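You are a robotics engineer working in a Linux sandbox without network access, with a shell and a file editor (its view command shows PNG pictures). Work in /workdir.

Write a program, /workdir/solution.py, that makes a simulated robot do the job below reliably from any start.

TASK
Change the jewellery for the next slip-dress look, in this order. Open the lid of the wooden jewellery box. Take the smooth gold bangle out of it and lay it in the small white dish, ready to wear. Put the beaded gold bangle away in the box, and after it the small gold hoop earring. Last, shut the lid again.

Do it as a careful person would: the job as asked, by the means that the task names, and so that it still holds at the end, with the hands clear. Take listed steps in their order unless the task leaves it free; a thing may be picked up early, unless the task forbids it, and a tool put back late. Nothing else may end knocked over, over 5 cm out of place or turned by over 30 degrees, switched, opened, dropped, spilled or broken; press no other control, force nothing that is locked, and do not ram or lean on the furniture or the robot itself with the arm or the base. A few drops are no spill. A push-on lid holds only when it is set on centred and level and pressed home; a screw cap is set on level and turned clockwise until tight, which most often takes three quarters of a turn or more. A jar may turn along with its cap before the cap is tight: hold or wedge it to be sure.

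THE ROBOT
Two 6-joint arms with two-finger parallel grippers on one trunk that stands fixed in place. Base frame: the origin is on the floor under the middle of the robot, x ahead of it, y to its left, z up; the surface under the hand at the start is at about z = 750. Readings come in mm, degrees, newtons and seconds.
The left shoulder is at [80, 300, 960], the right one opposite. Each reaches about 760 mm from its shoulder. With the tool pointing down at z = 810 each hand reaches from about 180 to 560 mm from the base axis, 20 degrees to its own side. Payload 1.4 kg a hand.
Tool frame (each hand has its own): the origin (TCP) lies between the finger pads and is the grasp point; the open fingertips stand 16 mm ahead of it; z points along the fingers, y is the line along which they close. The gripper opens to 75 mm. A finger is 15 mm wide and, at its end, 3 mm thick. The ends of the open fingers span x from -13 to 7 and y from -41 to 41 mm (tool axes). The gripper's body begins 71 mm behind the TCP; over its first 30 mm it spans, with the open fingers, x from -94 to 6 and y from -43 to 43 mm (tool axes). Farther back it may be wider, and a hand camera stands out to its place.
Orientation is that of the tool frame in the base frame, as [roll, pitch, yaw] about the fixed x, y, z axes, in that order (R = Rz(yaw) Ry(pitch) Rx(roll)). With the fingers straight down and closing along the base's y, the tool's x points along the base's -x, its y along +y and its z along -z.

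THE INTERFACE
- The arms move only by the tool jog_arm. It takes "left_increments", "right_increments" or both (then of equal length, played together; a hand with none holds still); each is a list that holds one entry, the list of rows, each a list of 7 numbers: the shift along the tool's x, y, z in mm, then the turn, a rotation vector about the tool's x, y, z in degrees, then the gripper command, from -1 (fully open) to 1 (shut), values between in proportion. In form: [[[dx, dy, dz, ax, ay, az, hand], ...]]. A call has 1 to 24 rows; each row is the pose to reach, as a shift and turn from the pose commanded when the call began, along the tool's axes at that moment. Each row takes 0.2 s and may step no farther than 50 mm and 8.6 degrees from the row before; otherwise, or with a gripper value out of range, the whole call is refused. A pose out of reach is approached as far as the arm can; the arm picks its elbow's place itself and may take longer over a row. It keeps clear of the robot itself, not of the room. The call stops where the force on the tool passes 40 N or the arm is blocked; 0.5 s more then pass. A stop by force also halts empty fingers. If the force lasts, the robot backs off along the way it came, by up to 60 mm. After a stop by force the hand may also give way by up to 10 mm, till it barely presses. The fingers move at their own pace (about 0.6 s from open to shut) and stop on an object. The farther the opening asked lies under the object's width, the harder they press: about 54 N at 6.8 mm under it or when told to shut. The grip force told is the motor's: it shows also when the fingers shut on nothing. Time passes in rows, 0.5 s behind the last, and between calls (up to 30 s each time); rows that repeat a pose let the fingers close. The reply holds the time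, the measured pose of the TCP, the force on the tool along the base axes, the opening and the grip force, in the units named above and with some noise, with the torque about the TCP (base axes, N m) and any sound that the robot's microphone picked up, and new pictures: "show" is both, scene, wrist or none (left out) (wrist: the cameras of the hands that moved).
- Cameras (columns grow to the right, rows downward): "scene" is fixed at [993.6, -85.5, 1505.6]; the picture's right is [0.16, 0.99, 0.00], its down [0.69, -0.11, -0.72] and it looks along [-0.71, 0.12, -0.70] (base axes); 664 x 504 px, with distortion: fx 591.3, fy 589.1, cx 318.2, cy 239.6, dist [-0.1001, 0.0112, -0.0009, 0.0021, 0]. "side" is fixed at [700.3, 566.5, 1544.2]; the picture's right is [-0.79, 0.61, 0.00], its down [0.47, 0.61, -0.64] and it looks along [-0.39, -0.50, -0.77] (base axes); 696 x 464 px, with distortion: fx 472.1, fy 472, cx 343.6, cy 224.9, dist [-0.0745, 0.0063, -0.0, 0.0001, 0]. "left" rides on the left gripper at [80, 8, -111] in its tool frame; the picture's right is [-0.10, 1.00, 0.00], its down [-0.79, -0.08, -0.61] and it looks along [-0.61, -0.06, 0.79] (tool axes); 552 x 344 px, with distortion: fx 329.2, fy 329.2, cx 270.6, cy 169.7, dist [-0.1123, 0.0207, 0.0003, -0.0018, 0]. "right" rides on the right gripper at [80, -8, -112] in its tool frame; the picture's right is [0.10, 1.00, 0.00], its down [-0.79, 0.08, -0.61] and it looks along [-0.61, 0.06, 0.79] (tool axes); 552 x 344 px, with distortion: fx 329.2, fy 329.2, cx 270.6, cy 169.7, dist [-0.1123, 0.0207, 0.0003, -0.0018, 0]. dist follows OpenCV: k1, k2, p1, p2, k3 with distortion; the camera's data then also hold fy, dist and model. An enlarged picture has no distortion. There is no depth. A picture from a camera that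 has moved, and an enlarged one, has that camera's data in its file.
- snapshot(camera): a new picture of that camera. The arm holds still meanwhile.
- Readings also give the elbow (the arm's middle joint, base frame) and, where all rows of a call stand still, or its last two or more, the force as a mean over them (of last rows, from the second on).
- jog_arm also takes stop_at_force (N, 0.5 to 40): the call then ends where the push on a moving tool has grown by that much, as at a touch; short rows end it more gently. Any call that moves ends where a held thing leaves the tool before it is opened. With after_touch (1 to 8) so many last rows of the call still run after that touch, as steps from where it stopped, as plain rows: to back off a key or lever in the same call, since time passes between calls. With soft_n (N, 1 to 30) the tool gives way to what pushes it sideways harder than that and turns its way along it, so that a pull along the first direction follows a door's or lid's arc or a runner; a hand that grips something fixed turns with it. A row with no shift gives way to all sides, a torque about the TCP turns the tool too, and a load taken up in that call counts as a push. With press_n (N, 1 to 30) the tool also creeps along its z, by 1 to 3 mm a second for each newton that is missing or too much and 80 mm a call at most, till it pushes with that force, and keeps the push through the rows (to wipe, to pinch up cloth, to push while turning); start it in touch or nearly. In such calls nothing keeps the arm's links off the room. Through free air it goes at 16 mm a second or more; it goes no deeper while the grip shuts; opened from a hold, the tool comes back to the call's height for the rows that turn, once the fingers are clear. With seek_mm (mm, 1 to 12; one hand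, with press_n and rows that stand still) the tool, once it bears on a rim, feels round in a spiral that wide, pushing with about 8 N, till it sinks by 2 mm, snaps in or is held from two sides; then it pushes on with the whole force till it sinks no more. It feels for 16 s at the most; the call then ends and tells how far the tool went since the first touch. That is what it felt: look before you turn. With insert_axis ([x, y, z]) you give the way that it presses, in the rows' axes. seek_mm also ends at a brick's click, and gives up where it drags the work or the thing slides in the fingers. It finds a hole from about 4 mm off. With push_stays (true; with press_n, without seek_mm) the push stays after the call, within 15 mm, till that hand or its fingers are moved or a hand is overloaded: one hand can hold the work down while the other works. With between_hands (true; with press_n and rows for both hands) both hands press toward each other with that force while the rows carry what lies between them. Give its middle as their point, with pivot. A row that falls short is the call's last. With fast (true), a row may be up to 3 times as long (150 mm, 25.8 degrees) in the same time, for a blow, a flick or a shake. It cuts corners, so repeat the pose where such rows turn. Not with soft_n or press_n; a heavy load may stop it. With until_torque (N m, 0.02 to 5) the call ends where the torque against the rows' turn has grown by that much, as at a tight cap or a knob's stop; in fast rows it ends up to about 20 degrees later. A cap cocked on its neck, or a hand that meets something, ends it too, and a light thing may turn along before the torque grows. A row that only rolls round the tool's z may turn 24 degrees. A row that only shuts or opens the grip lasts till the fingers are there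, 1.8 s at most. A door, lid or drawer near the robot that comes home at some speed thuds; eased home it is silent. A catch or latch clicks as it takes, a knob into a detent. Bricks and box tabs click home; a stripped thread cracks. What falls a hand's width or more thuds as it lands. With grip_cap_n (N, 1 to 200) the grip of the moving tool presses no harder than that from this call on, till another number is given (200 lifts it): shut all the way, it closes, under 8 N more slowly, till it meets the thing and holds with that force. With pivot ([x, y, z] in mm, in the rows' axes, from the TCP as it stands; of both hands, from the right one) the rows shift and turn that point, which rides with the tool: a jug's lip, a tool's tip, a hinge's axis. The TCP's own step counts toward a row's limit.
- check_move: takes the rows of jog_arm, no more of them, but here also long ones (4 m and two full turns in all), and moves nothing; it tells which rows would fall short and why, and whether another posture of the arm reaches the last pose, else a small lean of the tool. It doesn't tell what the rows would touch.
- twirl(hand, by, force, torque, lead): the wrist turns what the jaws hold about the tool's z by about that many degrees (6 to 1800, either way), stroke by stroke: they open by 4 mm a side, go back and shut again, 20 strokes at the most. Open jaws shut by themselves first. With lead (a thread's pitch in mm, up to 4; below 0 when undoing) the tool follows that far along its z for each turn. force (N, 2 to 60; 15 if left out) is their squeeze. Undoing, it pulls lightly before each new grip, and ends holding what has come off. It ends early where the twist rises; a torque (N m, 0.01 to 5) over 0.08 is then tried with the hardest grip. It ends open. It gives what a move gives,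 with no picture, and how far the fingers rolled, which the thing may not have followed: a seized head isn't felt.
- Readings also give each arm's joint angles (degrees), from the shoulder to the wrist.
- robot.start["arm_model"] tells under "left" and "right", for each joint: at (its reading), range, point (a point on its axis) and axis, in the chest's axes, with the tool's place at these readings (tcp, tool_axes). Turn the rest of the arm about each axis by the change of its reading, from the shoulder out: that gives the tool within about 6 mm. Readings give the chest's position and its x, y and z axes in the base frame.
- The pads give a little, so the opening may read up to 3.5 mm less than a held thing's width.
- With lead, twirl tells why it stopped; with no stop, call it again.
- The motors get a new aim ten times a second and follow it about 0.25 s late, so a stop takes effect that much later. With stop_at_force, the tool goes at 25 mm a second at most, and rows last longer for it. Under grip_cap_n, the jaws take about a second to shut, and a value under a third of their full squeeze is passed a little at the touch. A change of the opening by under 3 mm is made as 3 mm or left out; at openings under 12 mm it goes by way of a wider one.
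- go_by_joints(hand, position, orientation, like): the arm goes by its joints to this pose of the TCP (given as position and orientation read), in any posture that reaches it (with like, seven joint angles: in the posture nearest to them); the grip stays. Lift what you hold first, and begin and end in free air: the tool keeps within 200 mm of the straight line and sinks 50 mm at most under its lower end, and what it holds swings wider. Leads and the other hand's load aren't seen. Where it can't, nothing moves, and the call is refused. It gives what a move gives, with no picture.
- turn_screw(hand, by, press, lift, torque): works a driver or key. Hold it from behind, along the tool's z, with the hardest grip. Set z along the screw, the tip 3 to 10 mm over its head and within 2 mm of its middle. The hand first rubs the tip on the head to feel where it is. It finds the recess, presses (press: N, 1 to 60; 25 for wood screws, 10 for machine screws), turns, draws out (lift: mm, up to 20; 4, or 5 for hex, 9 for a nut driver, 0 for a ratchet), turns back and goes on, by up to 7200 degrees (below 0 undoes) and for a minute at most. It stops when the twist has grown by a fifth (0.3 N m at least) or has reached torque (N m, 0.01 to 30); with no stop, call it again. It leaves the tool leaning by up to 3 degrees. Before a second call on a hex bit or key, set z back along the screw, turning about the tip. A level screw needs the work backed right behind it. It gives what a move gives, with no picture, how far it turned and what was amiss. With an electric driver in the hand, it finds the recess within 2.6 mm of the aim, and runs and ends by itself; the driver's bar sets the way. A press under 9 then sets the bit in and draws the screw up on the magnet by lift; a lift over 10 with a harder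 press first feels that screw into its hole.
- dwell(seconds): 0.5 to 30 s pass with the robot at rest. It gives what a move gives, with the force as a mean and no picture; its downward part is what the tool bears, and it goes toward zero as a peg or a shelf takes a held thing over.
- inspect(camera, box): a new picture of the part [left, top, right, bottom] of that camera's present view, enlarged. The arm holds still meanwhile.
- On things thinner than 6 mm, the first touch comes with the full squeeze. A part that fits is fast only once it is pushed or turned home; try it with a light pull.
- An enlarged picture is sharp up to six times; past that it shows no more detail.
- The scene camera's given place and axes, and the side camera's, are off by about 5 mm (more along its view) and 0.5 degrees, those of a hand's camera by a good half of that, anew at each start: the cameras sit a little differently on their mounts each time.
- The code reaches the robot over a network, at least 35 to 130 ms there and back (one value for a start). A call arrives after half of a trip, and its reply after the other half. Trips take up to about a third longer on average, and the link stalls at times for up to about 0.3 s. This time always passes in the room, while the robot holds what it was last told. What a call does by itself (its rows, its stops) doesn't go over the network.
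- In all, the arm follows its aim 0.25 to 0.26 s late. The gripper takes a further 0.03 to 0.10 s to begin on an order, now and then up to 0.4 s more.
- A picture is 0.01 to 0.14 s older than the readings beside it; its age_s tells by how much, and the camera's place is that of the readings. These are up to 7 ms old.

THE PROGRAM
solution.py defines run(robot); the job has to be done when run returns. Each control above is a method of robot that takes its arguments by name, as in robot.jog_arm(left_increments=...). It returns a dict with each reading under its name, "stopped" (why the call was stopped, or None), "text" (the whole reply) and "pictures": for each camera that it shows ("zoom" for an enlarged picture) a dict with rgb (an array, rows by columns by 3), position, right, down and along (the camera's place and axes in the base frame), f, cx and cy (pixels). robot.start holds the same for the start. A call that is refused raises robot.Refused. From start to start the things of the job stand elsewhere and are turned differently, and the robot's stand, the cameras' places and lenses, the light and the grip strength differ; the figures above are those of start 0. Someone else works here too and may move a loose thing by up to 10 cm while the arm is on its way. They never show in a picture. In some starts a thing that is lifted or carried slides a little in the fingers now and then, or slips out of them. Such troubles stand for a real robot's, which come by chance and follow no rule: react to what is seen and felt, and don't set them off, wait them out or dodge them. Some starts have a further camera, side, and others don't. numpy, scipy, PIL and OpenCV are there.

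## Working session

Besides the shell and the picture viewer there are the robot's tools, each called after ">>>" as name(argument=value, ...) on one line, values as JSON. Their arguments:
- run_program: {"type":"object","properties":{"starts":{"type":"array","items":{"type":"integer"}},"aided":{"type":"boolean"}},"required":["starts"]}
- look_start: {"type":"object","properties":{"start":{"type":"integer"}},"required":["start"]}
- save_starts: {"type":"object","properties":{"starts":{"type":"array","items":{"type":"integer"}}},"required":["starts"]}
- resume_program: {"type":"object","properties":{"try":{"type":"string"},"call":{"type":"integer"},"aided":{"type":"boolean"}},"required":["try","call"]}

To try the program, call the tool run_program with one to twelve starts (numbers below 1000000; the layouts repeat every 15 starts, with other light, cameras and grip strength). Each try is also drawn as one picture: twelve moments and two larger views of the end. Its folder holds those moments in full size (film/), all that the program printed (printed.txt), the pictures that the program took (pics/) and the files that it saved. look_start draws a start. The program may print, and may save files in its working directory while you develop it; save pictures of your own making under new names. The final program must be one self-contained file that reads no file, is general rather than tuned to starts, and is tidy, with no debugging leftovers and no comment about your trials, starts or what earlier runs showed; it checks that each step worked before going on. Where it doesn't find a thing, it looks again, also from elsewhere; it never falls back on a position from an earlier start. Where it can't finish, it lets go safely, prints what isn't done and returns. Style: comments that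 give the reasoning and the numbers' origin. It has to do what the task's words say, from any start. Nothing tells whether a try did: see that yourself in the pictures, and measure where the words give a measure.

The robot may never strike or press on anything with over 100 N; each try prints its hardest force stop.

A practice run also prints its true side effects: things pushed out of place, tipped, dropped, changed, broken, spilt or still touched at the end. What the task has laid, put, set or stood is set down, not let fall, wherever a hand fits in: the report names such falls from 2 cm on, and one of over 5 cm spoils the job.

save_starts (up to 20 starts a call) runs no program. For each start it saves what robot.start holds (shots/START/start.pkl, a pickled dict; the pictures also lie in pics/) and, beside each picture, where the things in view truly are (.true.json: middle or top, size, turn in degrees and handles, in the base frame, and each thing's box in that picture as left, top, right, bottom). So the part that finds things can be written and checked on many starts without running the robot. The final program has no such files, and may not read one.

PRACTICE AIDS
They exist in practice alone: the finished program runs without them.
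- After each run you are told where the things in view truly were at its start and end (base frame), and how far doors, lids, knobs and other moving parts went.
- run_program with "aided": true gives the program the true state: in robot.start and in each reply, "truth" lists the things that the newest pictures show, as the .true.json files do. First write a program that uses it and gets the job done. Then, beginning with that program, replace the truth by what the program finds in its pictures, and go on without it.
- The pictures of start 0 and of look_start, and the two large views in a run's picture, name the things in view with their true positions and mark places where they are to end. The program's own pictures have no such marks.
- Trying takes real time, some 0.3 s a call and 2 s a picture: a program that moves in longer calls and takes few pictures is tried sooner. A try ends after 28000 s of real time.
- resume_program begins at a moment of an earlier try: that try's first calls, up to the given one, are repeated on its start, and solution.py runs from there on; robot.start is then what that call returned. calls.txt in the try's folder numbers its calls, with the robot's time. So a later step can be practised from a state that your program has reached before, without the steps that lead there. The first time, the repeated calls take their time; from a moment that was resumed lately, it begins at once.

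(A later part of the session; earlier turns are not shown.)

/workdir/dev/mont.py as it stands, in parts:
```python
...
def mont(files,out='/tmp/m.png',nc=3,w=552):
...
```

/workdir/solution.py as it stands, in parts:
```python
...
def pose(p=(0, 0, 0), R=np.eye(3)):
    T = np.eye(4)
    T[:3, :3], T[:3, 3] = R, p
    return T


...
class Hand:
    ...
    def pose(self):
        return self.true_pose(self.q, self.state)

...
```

```bash
cd /workdir && sed -n 1130,1597p solution.py
```

```text
        try:
            T = self.tab_pose(hand, hand.lid, lean)
            hand.settle(T, step=10)
            # 10 N holds the light lid and still lets the tab turn.
            width = hand.set_fingers(0, force=10, rows=8)
            # A grip that is off by more would jam the lid and drag the box along.
            if abs(width - TAB_WIDTH) < 4 and np.hypot(*gap(T, hand.pose)[[0, 2]]) < 5.5:
                # The last degrees go in small rows, so that the lid comes home without a thud,
                # and one degree too far, which the soft arm turns into a light push.
                ease = goal + np.sign(hand.lid - goal) * np.array([8, 5, 3, 1.5, 0.5, 0, -1])
                arc = np.linspace(hand.lid, ease[0], int(abs(hand.lid - goal) / 5) + 2)[1:]
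                hand.move(*[self.tab_pose(hand, a, lean) for a in np.r_[arc, ease]], step=14)
        finally:
            # However far the hand got, that is about where the lid is now.
            x, _, z = apply(inv(hand.box) @ hand.pose, PADS) - HINGE
            tab = TAB - HINGE
            for each in self.hands:
                each.state[LID] = np.degrees(np.arctan2(z, -x) - np.arctan2(tab[2], -tab[0]))
            hand.set_fingers(TAB_WIDTH + 25)
            hand.move(self.tab_pose(hand, hand.lid, lean, clear=True), step=12)

    def lid_hand(self):
        """An arm and a lean that reach the tab all the way round, best with a well bent elbow."""
        hands = self.nearest_first(self.hands[0].box[:3, 3])
        for elbow, hand, lean in product((26, 15), hands, (38, 44, 32, 50, 58)):
            if hand.reaches(*[self.tab_pose(hand, angle, lean, clear)
                              for angle, clear in product((0, 50, LID_OPEN), (0, 1))], elbow=elbow):
                return hand, lean
        raise Trouble("the lid's tab is out of reach")

    def set_lid(self, goal):
        """Open or shut the lid, and see that it is."""
        for attempt in range(6):
            hand, lean = self.lid_hand()
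            try:
                if attempt or not goal:
                    self.free_hand()
                    # Open: past upright, out of the hand's way. Shut: as near as can be seen.
                    if abs(self.measure_lid(hand) - goal) < (10 if goal else 1.2):
                        return
                # The close view is the poorer one: its failing only counts every other time.
                self.swing_lid(hand, goal, lean, wary=attempt % 2 == 0)
            except Setback as setback:
                self.try_again(setback)
        raise Trouble("the lid doesn't follow")

    # --- finding the dish and the rings

    def rest_height(self, hand, thing, point):
        if thing is DISH:
            return TABLE + DISH_RIM
        in_dish = DISH in self.known and apart(self.known[DISH].at, point) < 25
        return TABLE + thing.wire + (BOX_FLOOR if in_box(hand, point) else 6 if in_dish else 0)

    def ring_places(self, hand, view, ring, near, half):
        """The places within half mm of a point where a view shows a ring, the best first."""
        avoid = []
        for _ in range(2):
            at = near
            for reach, step in [(half, 2.0), (6, 0.6)]:
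                plane = pose(np.r_[at[:2], self.rest_height(hand, ring, at)])
                flat = match_ring(view, ring, plane, reach, step, avoid)
                at = flat.at
            close = np.linalg.norm(at - view.T[:3, 3]) < 500
            find = match_leaning(view, ring, flat) if close else flat
            # A score is about the share of the outline that is there; stray gold is rare.
            if find.score < 0.3 or find.score * find.seen < 0.22:
                break
            avoid.append(at)
            # The bangles are nearly of a size. From close by, the dark gaps between beads make a
            # ripple of 10 per cent or more; grain and glints on a smooth wire make half of that.
            if not close or ring is EARRING or (ring is BEADED) == any(
                    ripple(view, ring_frame(ring, each)) > 7 for each in (flat, find)):
                yield find
        if np.linalg.norm(hand.box[:3, 3] - view.T[:3, 3]) < 500:
            find = match_propped(view, ring, hand.box)
            # An edge of the box may pass for a third of a steep ring, and a row of beads for
            # nearly half of an earring.
            if find.score > (0.5 if ring is EARRING else 0.36):
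                yield find

    def matches(self, hand, view, thing, near, half):
        return (dish_places(view, near, half) if thing is DISH else
                self.ring_places(hand, view, thing, near, half))

    def guesses(self, thing):
        """Places worth a close look: the last known, then what the fixed cameras show, then the
        inside of the box, then what the hands' cameras show as they go over the table."""
        if thing in self.known:
            yield self.known[thing].at
        hand = self.hands[0]
        others = [find.at for other, find in self.known.items() if other not in (thing, DISH)]
        for view in self.fixed_views():
            view.blocks = hand.obstacles
            finds = [find for y in (-220, 220) for find in
                     self.matches(hand, view, thing, np.array([450, y, TABLE]), 260)]
            finds.sort(key=lambda find: any(apart(find.at, at) < 40 for at in others) - find.score)
            yield from (find.at for find in finds)
        if thing is not DISH:
            yield apply(hand.box, [0, 0, BOX_FLOOR])
        for y, x in product((150, 330, -150, -330, 0), (360, 540)):
            target = np.array([x, y, TABLE])
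            hand = self.nearest_first(target)[0]
            view = self.go_and_look(hand, target, 400, [hand.bearing(target)], range(-10, 40, 5))
            if view:
                yield from (find.at for find in self.matches(hand, view, thing, target, 240))

    def close_view(self, hand, thing, at, failed):
        """See a thing from as nearly above as the arm can: an error in height matters least. Each
        look that has failed turns the next one to another side."""
        yaws = hand.bearing(at) + np.roll([0, 25, -25, 50, -50], -failed)
        outline = at + SPOKES * (DISH_AXES[1] if thing is DISH else thing.radius)
        view = (self.go_and_look(hand, at, 300 if in_box(hand, at) else 270, yaws,
                                 range(-12, 40, 6), see=outline)
                or self.go_and_look(hand, at, 300, yaws, range(-12, 52, 6)))
        if view and in_box(hand, at):
            self.see_box(hand, view)
        return view

    def find(self, thing, hand=None):
        """Gives the hand that has seen the thing from close by, and its view. The hand that is
        named looks if it can, else the nearer one."""
        for failed, guess in enumerate(self.guesses(thing)):
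            for _ in range(3):
                hands = self.preferring(hand, guess)
                guess = np.r_[guess[:2], self.rest_height(hands[0], thing, guess)]
                for seer in hands:
                    view = self.close_view(seer, thing, guess, failed)
                    if view:
                        break
                find = view and next(self.matches(seer, view, thing, guess, 150), None)
                if not find:
                    break
                self.known[thing] = find
                if apart(find.at, guess) < 35:
                    return seer, view
                guess = find.at
        raise Trouble("the %s is nowhere to be seen" % (thing if thing is DISH else thing.name))

    # --- choosing a grip

    def goal(self, hand, ring):
        """Where the ring's middle is to be when the fingers open."""
        if ring is SMOOTH:  # 5 mm over the dish's sloping bottom, which the outer finger clears
            return np.r_[self.known[DISH].at[:2], TABLE + 11 + ring.wire]
        # Side by side, each toward the arm that brings it.
        x, y = (-3, 25) if ring is BEADED else (-10, -44)
        return apply(hand.box, [x, y, BOX_FLOOR + ring.wire])

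    def awkward(self, ring, middle, grasp):
        """How awkward it is to have the ring at middle in this grip; inf if too tight."""
        hand, T = grasp.hand, grasp_pose(ring, middle, grasp)
        room = hand.room(T, between(T, hover_over(hand, T), 0.5), hover_over(hand, T),
                         opening=opening_for(ring))
        if room < 5 or apply(T, HAND_BODY)[:, 2].min() < TABLE + 15:
            return np.inf
        return abs(grasp.yaw - hand.bearing(middle)) / 20 + 60 / min(room, 30)

    def best_yaw(self, ring, middle, grasp, extra=lambda grasp: 0):
        """The grip at its least awkward yaw that is in reach, and its cost; or (None, inf)."""
        hand = grasp.hand
        grasps = [grasp._replace(yaw=hand.bearing(middle) + yaw) for yaw in range(-75, 76, 15)]
        costs = [self.awkward(ring, middle, each) + extra(each) for each in grasps]
        for i in np.argsort(costs):
            T = grasp_pose(ring, middle, grasps[i])
            if costs[i] < np.inf and hand.reaches(T, hover_over(hand, T)):
                return grasps[i], costs[i]
        return None, np.inf

    def delivery(self, ring, goal, grasp):
        """The same grip as it is best turned at the goal, and its cost. More lean keeps the hand
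        off the lid but tips the ring, whose edge may come down 6 mm early at most."""
        most = int(np.degrees(np.arcsin(6 / ring.radius)))
        options = [self.best_yaw(ring, goal, grasp._replace(lean=grasp.lean + more),
                                 lambda grasp, more=more: more / 5)
                   for more in range(0, most + 1, 5)]
        return min(options, key=lambda option: option[1])

    def neighbours(self, ring):
        return [(find.at, DISH_AXES[0] if thing is DISH else thing.radius + thing.wire)
                for thing, find in self.known.items() if thing is not ring]

    def plan(self, hand, ring, find, goal, missed=(), banks=(0, 9, -9, 18, -18)):
        """A grip that serves both ends, and its cost; (None, inf) if this arm can't do both.
        Small leans pinch best; a bank lifts one fingertip, so it is only for passing the lid."""
        def extra(grasp):
            out = outward(grasp)
            if ring is EARRING and out @ heading(find.yaw) > np.cos(np.radians(75)):
                return np.inf  # too near its gap
            finger = find.at + out * (ring.radius + opening_for(ring) / 2 + 2)
            return (sum(6 for at, size in self.neighbours(ring) if apart(at, finger) < size + 6)
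                    + sum(3 for way in missed if out @ way > 0.8)
                    + np.linalg.norm(find.tilt) - out @ find.tilt)  # by its low end, if it leans

        # At 10 and 15 degrees the far part of a finger's end would ride on the upper half of the
        # earring's thin wire and squeeze it out. With more lean, the corner pinches alone.
        leans = [lean for lean in range(0, 46, 5) if ring is not EARRING or lean not in (10, 15)]
        options = [(None, np.inf)]
        for bank, lean, side in product(banks, leans, (-1, 1)):
            grasp, cost = self.best_yaw(ring, find.at, Grasp(hand, 0, lean, bank, side), extra)
            if grasp:
                cost += self.delivery(ring, goal, grasp)[1] + lean / 8 + abs(bank) / 3
                if ring is EARRING and not flat_on(ring, lean):
                    cost += 4  # it may swivel on the corner
                if cost < np.inf:
                    options.append((grasp, cost))
            if sum(cost < 20 for _, cost in options) > 5 or len(options) > 16:
                break
        return min(options, key=lambda option: option[1])

    def is_handy(self, ring, find, limit):
        """Whether an arm can take the ring from there to its goal, the lid being open, at less
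        than this cost. In the open a grip costs about 10; at full stretch, about 18."""
        for hand in self.nearest_first(find.at):
            lid, hand.state[LID] = hand.lid, LID_OPEN
            cost = self.plan(hand, ring, find, self.goal(hand, ring), banks=[0])[1]
            hand.state[LID] = lid
            if cost < limit:
                return True
        return False

    def stopover(self, seer, view, ring, missed):
        """A grip, and a bare spot on the table at which the ring is handy: one close by, but
        rather within 420 mm of an arm's foot, where the fingers can stand upright."""
        find, views = self.known[ring], [view, *self.fixed_views()]
        spots = [np.r_[(find.at + distance * way)[:2], TABLE + ring.wire]
                 for distance, way in product((60, 110, 170, 240, 320), SPOKES[::3])]
        spots.sort(key=lambda spot: apart(spot, find.at) + 2 * max(
            420, min(apart(spot, hand.points[0]) for hand in self.hands)))
        for spot in spots:
            if (not in_box(seer, spot, -ring.radius - 35)
                    and all(apart(at, spot) > size + ring.radius + 25
                            for at, size in self.neighbours(ring))
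                    and any(is_bare(each, spot, ring.radius + 25, find.at) for each in views)
                    and self.is_handy(ring, Find(spot, yaw=find.yaw), 16)):
                for hand in self.preferring(seer, find.at):
                    grasp = self.plan(hand, ring, find, spot, missed)[0]
                    if grasp:
                        return grasp, spot
        return None, None

    def choose(self, seer, view, ring, missed):
        """A grip, and None or, where neither arm can go all the way, a stopover."""
        find, plans = self.known[ring], []
        for hand in self.preferring(seer, find.at):
            plans.append(self.plan(hand, ring, find, self.goal(hand, ring), missed))
            if plans[0][1] < 25:
                break
        grasp = min(plans, key=lambda plan: plan[1])[0]
        return (grasp, None) if grasp else self.stopover(seer, view, ring, missed)

    # --- moving a ring

    def pick(self, ring, grasp, eye):
        """True if the ring, last seen from eye, is lifted."""
        hand, middle = grasp.hand, self.known[ring].at
        self.use(hand).set_fingers(opening_for(ring))
        hover = hover_over(hand, grasp_pose(ring, middle, grasp))
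        hand.travel(pose(-20 * heading(grasp.yaw)) @ hover)
        # A last look shows that it is still there, and crossing the two looks gives its height.
        view, frame = hand.look(), ring_frame(ring, self.known[ring])
        find, centre = match_ring(view, ring, frame, 14, 0.6), frame[:3, 3]
        tells = find.seen > 0.35 and not is_steep(self.known[ring])
        if tells and find.score < 0.17:
            raise Setback("the %s isn't where it was" % ring.name)
        if tells and find.score > 0.45:
            sights = [(eye, centre, 1.5), (view.T[:3, 3], find.at, 0.7)]
            middle = middle + cross_rays(sights, centre[2]) - centre
        T = grasp_pose(ring, middle, grasp)
        hand.move(hover_over(hand, T))
        hand.settle(raised(T, 2 * ring.wire + 8))
        # The arm is soft: aiming 6 mm too low lays the fingertips on the surface with about 2 N.
        hand.move(raised(T, -6), step=4)
        if grasp.bank:  # the lower fingertip rises as the fingers close: follow it down
            hand.set_fingers(13)
            hand.move(raised(T, -3), step=4)
        width = hand.set_fingers(0, force=20, rows=7)
        if not 0.8 * ring.wire < width < 3.2 * ring.wire:  # nothing, or more than the one wire
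            return False
        # The pads squeeze the wire about 1.5 mm toward their ends.
        pinch = pose(middle + ring.radius * outward(grasp) - 1.5 * UP,
                     turn([0, 0, grasp.yaw + 90 - 90 * grasp.side]))
        hand.held = Held(ring, inv(T) @ pinch, T)
        hand.move(raised(T, 10), hover_over(hand, T), step=12)
        return True

    def see_goal(self, ring, grasp, wary):
        """The dish or the box may have been moved meanwhile: look, keeping the ring low. The ring
        spoils the view, so a failure to see the place only counts if wary."""
        hand = grasp.hand
        for farther in (0, 80, 30):
            goal = self.goal(hand, ring)
            there = self.delivery(ring, goal, grasp)[0] or grasp
            target, distance = (goal, 230) if ring is SMOOTH else (apply(hand.box, [0, 0, 25]), 280)
            yaws, leans = [there.yaw, hand.bearing(goal)], range(there.lean, there.lean + 31, 5)
            view = self.go_and_look(hand, target, distance + farther, yaws, leans, there.bank, 13)
            if view is None:
                continue
            hand.see_held(view)
            if ring is SMOOTH:
                seen = next(dish_places(view, goal, 150), None)
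                self.known[DISH] = seen or self.known[DISH]
            else:
                seen = self.see_box(hand, view)
            if seen and apart(self.goal(hand, ring), goal) < 15:
                return
        if wary:
            raise Setback("the place for the %s isn't where it was" % ring.name)

    def lay_down(self, hand, T):
        """Lower the ring to a pose and let go of it."""
        ring, frame = hand.held.ring, hand.held.frame
        hand.travel(hover_over(hand, T))
        hand.settle(hover_over(hand, T))
        try:
            hand.move(raised(T, 10), step=14)
            if hand.pose[2, 3] > T[2, 3] + 22:
                raise Setback("something is in the way of the %s" % ring.name)
            hand.settle(T, step=4)
        except Setback:
            # A stop this low only means that the ring has touched down. A bangle that is tipped
            # by 30 degrees does so 15 mm early, which may push it out of the fingers.
            if hand.pose[2, 3] > T[2, 3] + (6 if hand.held else 15):
                raise
        hand.held = None
        self.known[ring] = Find((T @ frame)[:3, 3])
        hand.set_fingers(max(hand.opening + 7, 13))
        hand.move(raised(T, 12), hover_over(hand, T), step=12)

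    def place(self, ring, grasp, goal):
        hand = grasp.hand
        grasp = self.delivery(ring, goal, grasp)[0]
        if grasp is None:
            raise Setback("the place for the %s is out of reach" % ring.name)
        T = grasp_pose(ring, goal, grasp)
        self.lay_down(hand, pose((goal - (T @ hand.held.frame)[:3, 3]) * [1, 1, 0]) @ T)

    def free_hand(self):
        """Leave the working hand open and off the table; what it holds goes back where it was."""
        hand = self.busy
        if hand is None:
            return
        if hand.held:
            hand.move(hover_over(hand, hand.pose), step=12)
            self.lay_down(hand, hand.held.taken_at)
        if hover_over(hand, hand.pose)[2, 3] > hand.pose[2, 3] + 8:
            hand.set_fingers(hand.opening + 12)
            hand.move(hover_over(hand, hand.pose), step=12)
        if hand.grip > -1:
            hand.set_fingers(FULL_OPENING)

    def off_place(self, hand, view, ring):
        """How many mm too far out the ring lies; 0 or less if it is in its place."""
        at = self.known[ring].at
        if ring is not EARRING and is_steep(self.known[ring]):
            return np.inf
        if ring is not SMOOTH:
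            return (np.abs(apply(inv(hand.box), at)[:2]) + ring.radius - INSIDE).max() - 2
        if in_box(hand, at):
            return np.inf
        view.ring = ring_points(ring, ring_frame(ring, self.known[ring]))
        dish = next(dish_places(hand.place_view(view), at, 30), None)
        if dish:
            self.known[DISH] = dish
        else:
            self.find(DISH, hand)
        # The dish's rim is 11 to 18 mm from the outside of a bangle in its middle.
        return apart(at, self.known[DISH].at) - 13

    def put(self, ring, laid=False):
        """Bring a ring to its place and see it lie there. One that slips out, or isn't where it
        was, is looked for and taken again. One that was laid before may lie 7 mm farther aside."""
        missed, lifts, hand, slack = [], 0, None, 7 * laid
        unsure = not laid  # of where the dish or the box stands
        for _ in range(9):
            try:
                self.free_hand()
                if ring is SMOOTH and unsure:
                    hand = self.find(DISH)[0]
                    self.known.setdefault(ring, Find(apply(hand.box, [0, 0, BOX_FLOOR])))
                elif unsure and lifts:
                    self.measure_lid(hand)
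                unsure = False
                seer, view = self.find(ring, hand)
                off = self.off_place(seer, view, ring)
                if laid and off <= slack:
                    return
                # One that has fallen into its place or lies a little aside is set down anew, but
                # left in peace where it can't be gripped.
                grasp, spot = self.choose(seer, view, ring, missed)
                if off < 7 and (grasp is None or len(missed) >= 2):
                    return
                if grasp is None:
                    raise Trouble("neither hand can take the %s" % ring.name)
                hand, laid = grasp.hand, False
                if hand is seer:  # otherwise that arm has to see it for itself first
                    missed.append(outward(grasp))
                    if self.pick(ring, grasp, view.T[:3, 3]):
                        missed, lifts = [], lifts + 1
                        if spot is None:
                            self.see_goal(ring, grasp, wary=lifts % 2 == 1)
                        self.place(ring, grasp, self.goal(hand, ring) if spot is None else spot)
                        laid = True
            except Setback as setback:
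                self.try_again(setback)
                unsure = bool(self.busy and self.busy.held)
        raise Trouble("the %s won't go into its place" % ring.name)

    def lay_out(self):
        self.put(SMOOTH)
        self.upset = False  # only later setbacks can disturb it

    def check_bangles(self):
        """What has slipped or been fetched again may have struck a bangle that was already laid."""
        if self.upset:
            self.put(SMOOTH, laid=True)
            self.put(BEADED, laid=True)

    def make_room(self):
        """The open lid would shield a ring that lies close beside it: move that one off first."""
        for ring in (EARRING, BEADED):
            missed, hand = [], None
            for _ in range(5):
                try:
                    self.free_hand()
                    seer, view = self.find(ring, hand)
                    if self.is_handy(ring, self.known[ring], 22):
                        break
                    self.find(DISH)
                    grasp, spot = self.stopover(seer, view, ring, missed)
                    if grasp is None:
                        break
                    hand = grasp.hand
                    if hand is seer:
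                        missed.append(outward(grasp))
                        if self.pick(ring, grasp, view.T[:3, 3]):
                            self.place(ring, grasp, spot)
                except Setback as setback:
                    self.try_again(setback)
        self.free_hand()

    def finish(self):
        """Empty the hands and take them home; a slip on the way needs a second go."""
        for _ in range(3):
            try:
                self.free_hand()
                return self.use(None)
            except (Trouble, self.robot.Refused) as trouble:
                print("Not home yet:", trouble)


def run(robot):
    job = Job(robot)
    steps = [("find the box", job.get_ready),
             ("find the jewellery", job.make_room),
             ("open the lid", lambda: job.set_lid(LID_OPEN)),
             ("lay the smooth bangle in the dish", job.lay_out),
             ("put the beaded bangle in the box", lambda: job.put(BEADED)),
             ("put the earring in the box", lambda: job.put(EARRING)),
             ("check the bangles", job.check_bangles),
             ("shut the lid", lambda: job.set_lid(0))]
    for done, (_, step) in enumerate(steps):
        try:
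            step()
        except (Trouble, robot.Refused) as trouble:
            print("Not done, as %s: %s." % (trouble, "; ".join(name for name, _ in steps[done:])))
            break
    job.finish()
```

```bash
cd /workdir && sed -n 695,783p solution.py; sed -n 992,1012p solution.py; for d in runs/044_*; do echo "== $d"; awk '{printf "%s", ($4=="jog_arm"?"j":($4=="dwell"?"d":($4=="snapshot"?"S":$4)))} END{print ""}' $d/calls.txt; awk 'NF>4' $d/calls.txt; done
```

```text
    # --- motion

    def note(self, reply):
        angles = reply[self.side + "_orientation"]
        self.read = pose(reply[self.side + "_position"],
                         Rotation.from_euler("xyz", angles, degrees=True).as_matrix())
        self.q = self.solve(self.read, self.q)[0]
        self.opening, self.stopped = reply[self.side + "_opening"], reply.get("stopped")

    def jog(self, rows, **options):
        rows = [[float(v) for v in row] + [float(self.grip)] for row in rows]
        self.note(self.robot.jog_arm(**{self.side + "_increments": [rows]}, **options))
        if self.held and self.opening < 0.6 * self.held.ring.wire:
            self.held, self.stopped = None, "the ring has slipped out"
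        if self.stopped:
            self.way = np.zeros(6)
            raise Setback("the %s arm was stopped: %s" % (self.side, self.stopped))

    def move(self, *poses, step=30.0):
        """Go straight from pose to pose, at most step mm a row. Each joint is commanded ahead by
        its friction lag, so that it comes to rest on target."""
        path, last, q = [], self.pose, self.q
        for T in poses:
            d, ahead = gap(last, T), self.joints_for(T, q)[0]
            # Joints trail unequally, so fast ones would bend the path: 6 degrees a row at most.
            turned = max(np.linalg.norm(d[3:]), np.abs(ahead - q).max())
            n = int(max(np.linalg.norm(d[:3]) / step, turned / 6.0)) + 1
            path += [between(last, T, (i + 1) / n) for i in range(n)]
            last, q = T, ahead
        while path:
            q, rows = self.q, [np.zeros(6)]
            commanded = inv(self.forward(q + JOINT_LAG * self.way))
            while path and len(rows) < 24:
                ahead = self.joints_for(path[0], q)[0]
                way = np.clip(self.way + (ahead - q) / 0.15, -1, 1)
                row = gap(np.eye(4), commanded @ self.forward(ahead + JOINT_LAG * way))
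                d = row - rows[-1]
                part = max(np.linalg.norm(d[:3]) / 48, np.linalg.norm(d[3:]) / 8.2)  # row limits
                if part > 1:
                    rows.append(rows[-1] + d / part)
                else:
                    rows.append(row)
                    q, self.way = ahead, way
                    path.pop(0)
            self.jog(rows[1:] + rows[-1:])

    def settle(self, T, step=20.0):
        """Move to T and correct; friction allows no better than about 2 mm."""
        for _ in range(3):
            self.move(T, step=step)
            if np.linalg.norm(gap(self.pose, T)[:3]) < 2.0:
                break

    def is_free(self, A, B, margin):
        steps = np.linspace(0, 1, int(np.linalg.norm(gap(A, B)) / 12) + 2)
        return self.room(*[between(A, B, s) for s in steps]) >= margin

    def ways_out(self, T, margin):
        """Poses above T, drawn back toward the arm's foot or leaning more, each with a cost."""
        ways = [(0, T)]
        for rise, back, lean in product((0, 35, 80, 130, 180), (0, 50, 120), (0, 20)):
            out = pose(rise * UP - back * heading(self.bearing(T[:3, 3]))) @ T
            out = out @ pose(R=turn([0, -lean, 0]))
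            # Nearer than x = 230 the hand would be under the robot's shoulders.
            if out[0, 3] > 230 and self.reaches(out, elbow=12) and self.is_free(T, out, margin):
                ways.append((rise + back / 2 + lean + 1, out))
        return ways

    def travel(self, T):
        """Go to T by a low way that keeps off the box. Both ends are above the flat things on the
        table, and no part of the way is lower."""
        here, step = self.pose, 22.0 if self.held else 30.0
        margin = min(15, self.room(here) - 1, self.room(T) - 1)
        if self.is_free(here, T, margin):
            return self.move(T, step=step)
        for margin in (margin, min(margin, 6) - 2):
            pairs = product(self.ways_out(here, margin), self.ways_out(T, margin))
            for (first, A), (last, B) in sorted(pairs, key=lambda pair: pair[0][0] + pair[1][0]):
                if self.is_free(A, B, margin):
                    detour = [P for cost, P in ((first, A), (last, B)) if cost]
                    return self.move(*detour, T, step=step)
        raise Setback("the %s arm finds no free way" % self.side)

    def set_fingers(self, opening, force=200, rows=3):
        self.grip = 1 - 2 * opening / FULL_OPENING
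        self.jog(np.zeros((rows, 6)), grip_cap_n=force)
        return self.opening

    # --- the hand's camera
class Job:
    def __init__(self, robot):
        self.robot = robot
        self.hands = [Hand(robot, side) for side in ("left", "right")]
        self.cameras = [name for name in ("scene", "side") if name in robot.start["pictures"]]
        self.busy = None  # the hand that is out over the table
        self.known = {}  # where each thing was last seen
        self.upset = False  # whether a step has had to be tried again

    def try_again(self, setback):
        print("Trying again:", setback)
        self.upset = True

    # --- sharing the table between the arms

    def use(self, hand):
        """One arm works at a time; the other waits at home."""
        if self.busy not in (None, hand):
            self.busy.travel(self.busy.home)
        self.busy = hand
        return hand
== runs/044_start30005
SjdSjdSjdSjdSjdSjdSjjdSjdSjdSjdSjdSjdSjSjdSjSjdSjjjdSjjjjjjjjdSjSjdSjdSjjdSjjjjjjdSjjjjjjjjdSjdSjjdSjjjjjjjdSjjjjjjjjdSjjdSjjdSjjjjjjdSjjjjjjjjjjjjdSjdSjjdSjjjjjjjjjdSj
== runs/044_start31506
SjdSjdSjdSjdSjdSjdSjjdSjdSjdSjdSjdSjdSjSjdSjSjdSjjjdSjjjjjjjjjdSjSjdSjdSjjdSjjjjjjdSjjjjjjjjdSjdSjjdSjjjjjjjdSjjjjjjjjjjjdSjjdSjjdSjjjjjjdSjjjjjjjjjjdSjdSjjdSjjjjjjjjjjdSj
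== runs/044_start33007
SjdSjdSjdSjdSjdSjdSjjdSjdSjdSjdSjdSjdSjSjdSjSjdSjSSjjdSjjjjjjjjjjjjjdSjSjdSjjjdSjjjjjjjjjdSjjdSjdSjjdSjjjjjjdSjjjjjjjjdSjdSjjdSjjjjjjjjdSjjjjjjjjjdSjjdSjjdSjjjjjjjdSjjjjjjjjjjdSjdSjjdSjjjjjjjjdSj
== runs/044_start34508
SjdSjdSjdSjdSjdSjdSjjdSjdSjdSjdSjdSjdSjSjdSjSjdSjjjdSjjjjjjjjjdSjSjdSjdSjjdSjjjjjjdSjjjjjjjjdSjdSjjdSjjjjjjjjdSjjjjjjjjdSjjdSjjdSjjjjjjjdSjjjjjjjjjjdSjdSjjdSjjjjjjjjjjdSj
== runs/044_start36009
SjdSjdSjdSjdSjdSjdSjjdSjdSjdSjdSjdSjdSjSjdSjSjdSjjjdSjjjjjjjjjdSjSjdSjdSjjdSjjjjjjjjdSjjjjjjjjdSjdSjjdSjjjjjjjdSjjjjjjjjjjjdSjjdSjjdSjjjjjjjdSjjjjjjjjjjdSjdSjjdSjjjjjjjjjjdSj
== runs/044_start37510
SjdSjdSjdSjdSjdSjdSjjdSjdSjdSjdSjdSjdSjSjdSjSjdSjjjdSjjjjjjjjjdSjSjdSjdSjjdSjjjjjjdSjjjjjjjjjdSjdSjjdSjjjjjjjdSjjjjjjjjjjdSjjdSjjdSjjjjjjjjdSjjjjjjjjjjjjdSjdSjjdSjjjjjjjjdSj
== runs/044_start39011
SjdSjdSjdSjdSjdSjdSjjdSjdSjdSjdSjdSjdSjSjdSjSjdSjjjdSjjjjjjjjdSjSjdSjdSjjdSjjjjjjdSjjjjjjjjdSjdSjjdSjjjjjjjdSjjjjjjjjjjdSjjdSjjdSjjjjjjjdSjjjjjjjjjjdSjdSjjdSjjjjjjjjjjdSj
== runs/044_start40502
SjdSjdSjdSjdSjdSjdSjjdSjdSjdSjdSjdSjdSjSjdSjSjdSjjjdSjjjjjjjjjjdSjSjdSjdSjjdSjjjjjjjdSjjjjjjjjjdSjdSjjdSjjjjjjjjdSjjjjjjjjjdSjjdSjjdSjjjjjjjdSjjjjjjjjjdSjdSjjdSjjjjjjjjjdSj
== runs/044_start42003
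SjdSjdSjdSjdSjdSjdSjjdSjdSjdSjdSjdSjdSjSjdSjSjdSjjjdSjjjjjjjjdSjSjdSjdSjjdSjjjjjjdSjjjjjjjjdSjdSjjdSjjjjjjjjdSjjjjjjjjdSjjdSjjdSjjjjjjdSjjjjjjjjdSjdSjjdSjjjjjjjjjdSj
== runs/044_start43514
SjdSjdSjdSjdSjdSjdSjjdSjdSjdSjdSjdSjdSjSjdSjSjdSjjjdSjjjjjjjjjdSjSjdSjdSjjdSjjjjjjdSjjjjjjjjdSjdSjjdSjjjjjjdSjjjjjjjjdSjjdSjjdSjjjjjjjjdSjjjjjjjjjdSjdSjjdSjjjjjjjjjjdSj
```

```bash
cd /workdir && ls runs/044_start40502/pics | grep png | tr '\n' ' '; cat dev/mont.py; cat dev/build.sh; cat dev/final.sh; ls dev
```

```text
000_left.png 000_right.png 000_scene.png 000_side.png 001_scene.png 004_left.png 008_left.png 011_left.png 015_left.png 018_left.png 022_left.png 027_right.png 031_right.png 034_right.png 038_right.png 041_right.png 045_right.png 048_scene.png 051_right.png 054_scene.png 057_left.png 064_right.png 080_right.png 082_scene.png 086_left.png 089_left.png 094_left.png 105_left.png 118_left.png 122_left.png 127_left.png 138_left.png 151_left.png 156_right.png 160_right.png 170_right.png 183_right.png 186_right.png 190_right.png 203_right.png import sys,cv2,numpy as np,os
def mont(files,out='/tmp/m.png',nc=3,w=552):
    ims=[]
    for f in files:
        im=cv2.imread(f) if isinstance(f,str) else f
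        if im.shape[1]!=w: im=cv2.resize(im,(w,int(im.shape[0]*w/im.shape[1])),interpolation=cv2.INTER_AREA if im.shape[1]>w else cv2.INTER_CUBIC)
        if isinstance(f,str): cv2.putText(im,os.path.basename(f)[:-4],(5,15),0,.5,(0,255,0),1)
        ims.append(im)
    rows=[]
    for k in range(0,len(ims),nc):
        r=ims[k:k+nc];H=max(i.shape[0] for i in r)
        r=[np.pad(i,((0,H-i.shape[0]),(0,0),(0,0))) for i in r]+[np.zeros((H,w,3),np.uint8)]*(nc-len(r))
        rows.append(np.hstack(r))
    cv2.imwrite(out,np.vstack(rows))
if __name__=='__main__':
    a=sys.argv[1:];nc=3;w=552
    if a[0].isdigit(): nc=int(a.pop(0))
    if a[0].isdigit(): w=int(a.pop(0))
    mont(a,nc=nc,w=w)
cd /workdir/dev; (echo "from dbg import log, TRUTH, HELD"; cat p[0-9]_*.py) > prog.py
cat > /workdir/solution.py <<'F'
import sys; sys.path.insert(0,'/workdir/dev')
import prog, dbg
def run(robot):
    robot=dbg.Log(robot)
    try: prog.run(robot)
    finally: robot.save()
F
cd /workdir/dev; cat p[0-9]_*.py | grep -v '# DEV$' > /workdir/solution.py
python -m py_compile /workdir/solution.py && wc -l /workdir/solution.py && awk 'length>100{print FILENAME": "FNR": "length}' /workdir/solution.py
__pycache__
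build.sh
cal1.py
cal2.py
cal3.py
dbg.py
ds.py
final.sh
fric.py
inj.sh
inject.py
kin.py
lib.py
mkcal.py
mkdish.py
mkrings.py
mont.py
off.py
old
p0_doc.py
p1_base.py
p2_box.py
p3_things.py
p4_hand.py
p5_job.py
prog.py
queue.json
replay.py
short.sh
summ.py
t_bare.py
t_bare2.py
t_cal.py
t_dish.py
t_ear.py
t_feas.py
t_grip.py
t_light.py
t_moved.py
t_moved2.py
t_prop.py
t_slide.py
t_tab.py
t_tilt.py
t_wood.py
track.py
vis.py
```

```bash
cd /workdir && python - <<'E'
import glob,os,sys,cv2
sys.path.insert(0,'dev')
from mont import mont
ims=[]
for d in sorted(glob.glob('runs/044_*')):
    fs=sorted(glob.glob(d+'/pics/*.png'))
    # the left-hand pictures after the last scene picture: dish, box, hover, held, laid
    k=max(i for i,f in enumerate(fs) if 'scene' in f or 'side' in f)
    if '33007' in d:
        print([os.path.basename(f) for f in fs])
    after=[f for f in fs[k+1:] if 'left' in f]
    f=after[3]
    im=cv2.imread(f); cv2.putText(im,d[-5:]+' '+os.path.basename(f),(5,15),0,.6,(0,255,0),2)
    ims.append(im)
mont(ims,nc=3,w=440)
E
```

```text
['000_left.png', '000_right.png', '000_scene.png', '000_side.png', '001_scene.png', '004_left.png', '008_left.png', '011_left.png', '015_left.png', '018_left.png', '022_left.png', '027_right.png', '031_right.png', '034_right.png', '038_right.png', '041_right.png', '045_right.png', '048_scene.png', '052_right.png', '054_scene.png', '058_left.png', '060_scene.png', '061_side.png', '066_right.png', '085_right.png', '087_scene.png', '090_left.png', '096_right.png', '110_right.png', '115_left.png', '118_left.png', '123_left.png', '132_left.png', '144_left.png', '147_left.png', '152_left.png', '163_left.png', '175_left.png', '180_right.png', '184_right.png', '194_right.png', '208_right.png', '211_right.png', '215_right.png', '227_right.png']
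```

View /tmp/m.png

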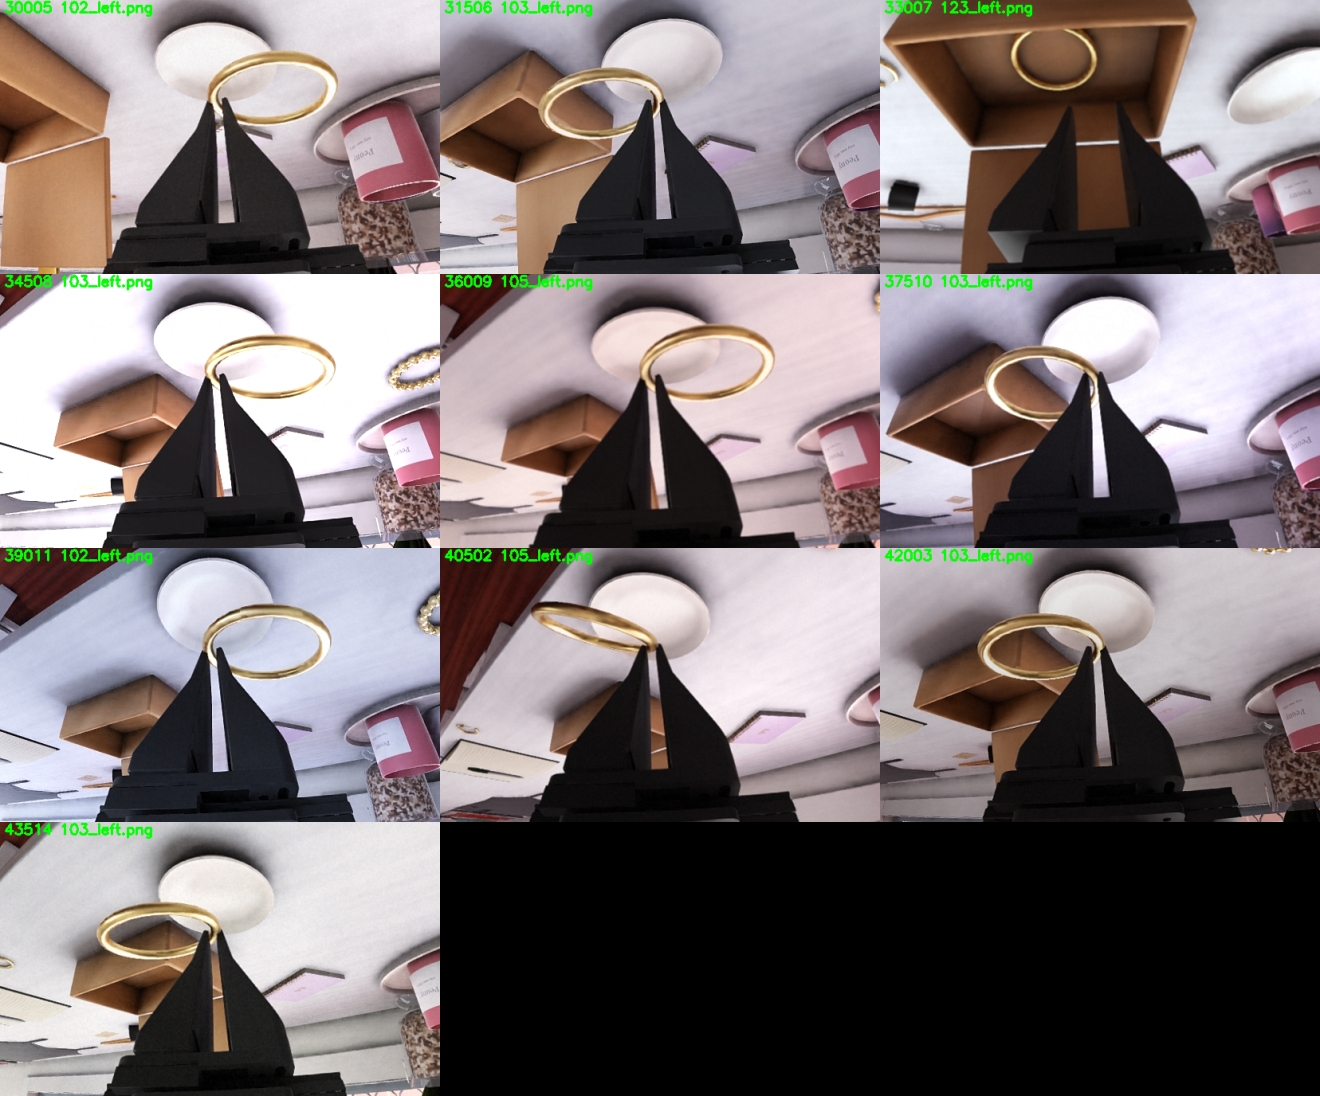

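```bash
cd /workdir && python - <<'E'
p='dev/p5_job.py'
s=open(p).read()
old="""        except Setback:
            # A stop this low only means that the ring has touched down. A bangle that is tipped
            # by 30 degrees does so 15 mm early, which may push it out of the fingers.
            if hand.pose[2, 3] > T[2, 3] + (6 if hand.held else 15):
                raise
"""
new="""        except Setback as setback:
            # A stop this low only means that the ring has touched down. A bangle that is tipped
            # by 30 degrees does so 15 mm early, which may push it out of the fingers.
            if hand.pose[2, 3] > T[2, 3] + (6 if hand.held else 15):
                raise
            print("The %s has touched down early; %s" % (ring.name, setback))
"""
assert s.count(old)==1
open(p,'w').write(s.replace(old,new))
E
sh dev/final.sh; diff solution.py dev/old/solution_v4.py; cp solution.py dev/old/solution_v5.py
grep -n -i "trial\|layout\|debug\|truth\|open(\|import os\|earlier\|practice" solution.py; grep -n "print(" solution.py
```

```text
1598 /workdir/solution.py
1449c1449
<         except Setback as setback:
---
>         except Setback:
1454d1453
<             print("The %s has touched down early; %s" % (ring.name, setback))
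1002:        print("Trying again:", setback)
1454:            print("The %s has touched down early; %s" % (ring.name, setback))
1579:                print("Not home yet:", trouble)
1596:            print("Not done, as %s: %s." % (trouble, "; ".join(name for name, _ in steps[done:])))
```

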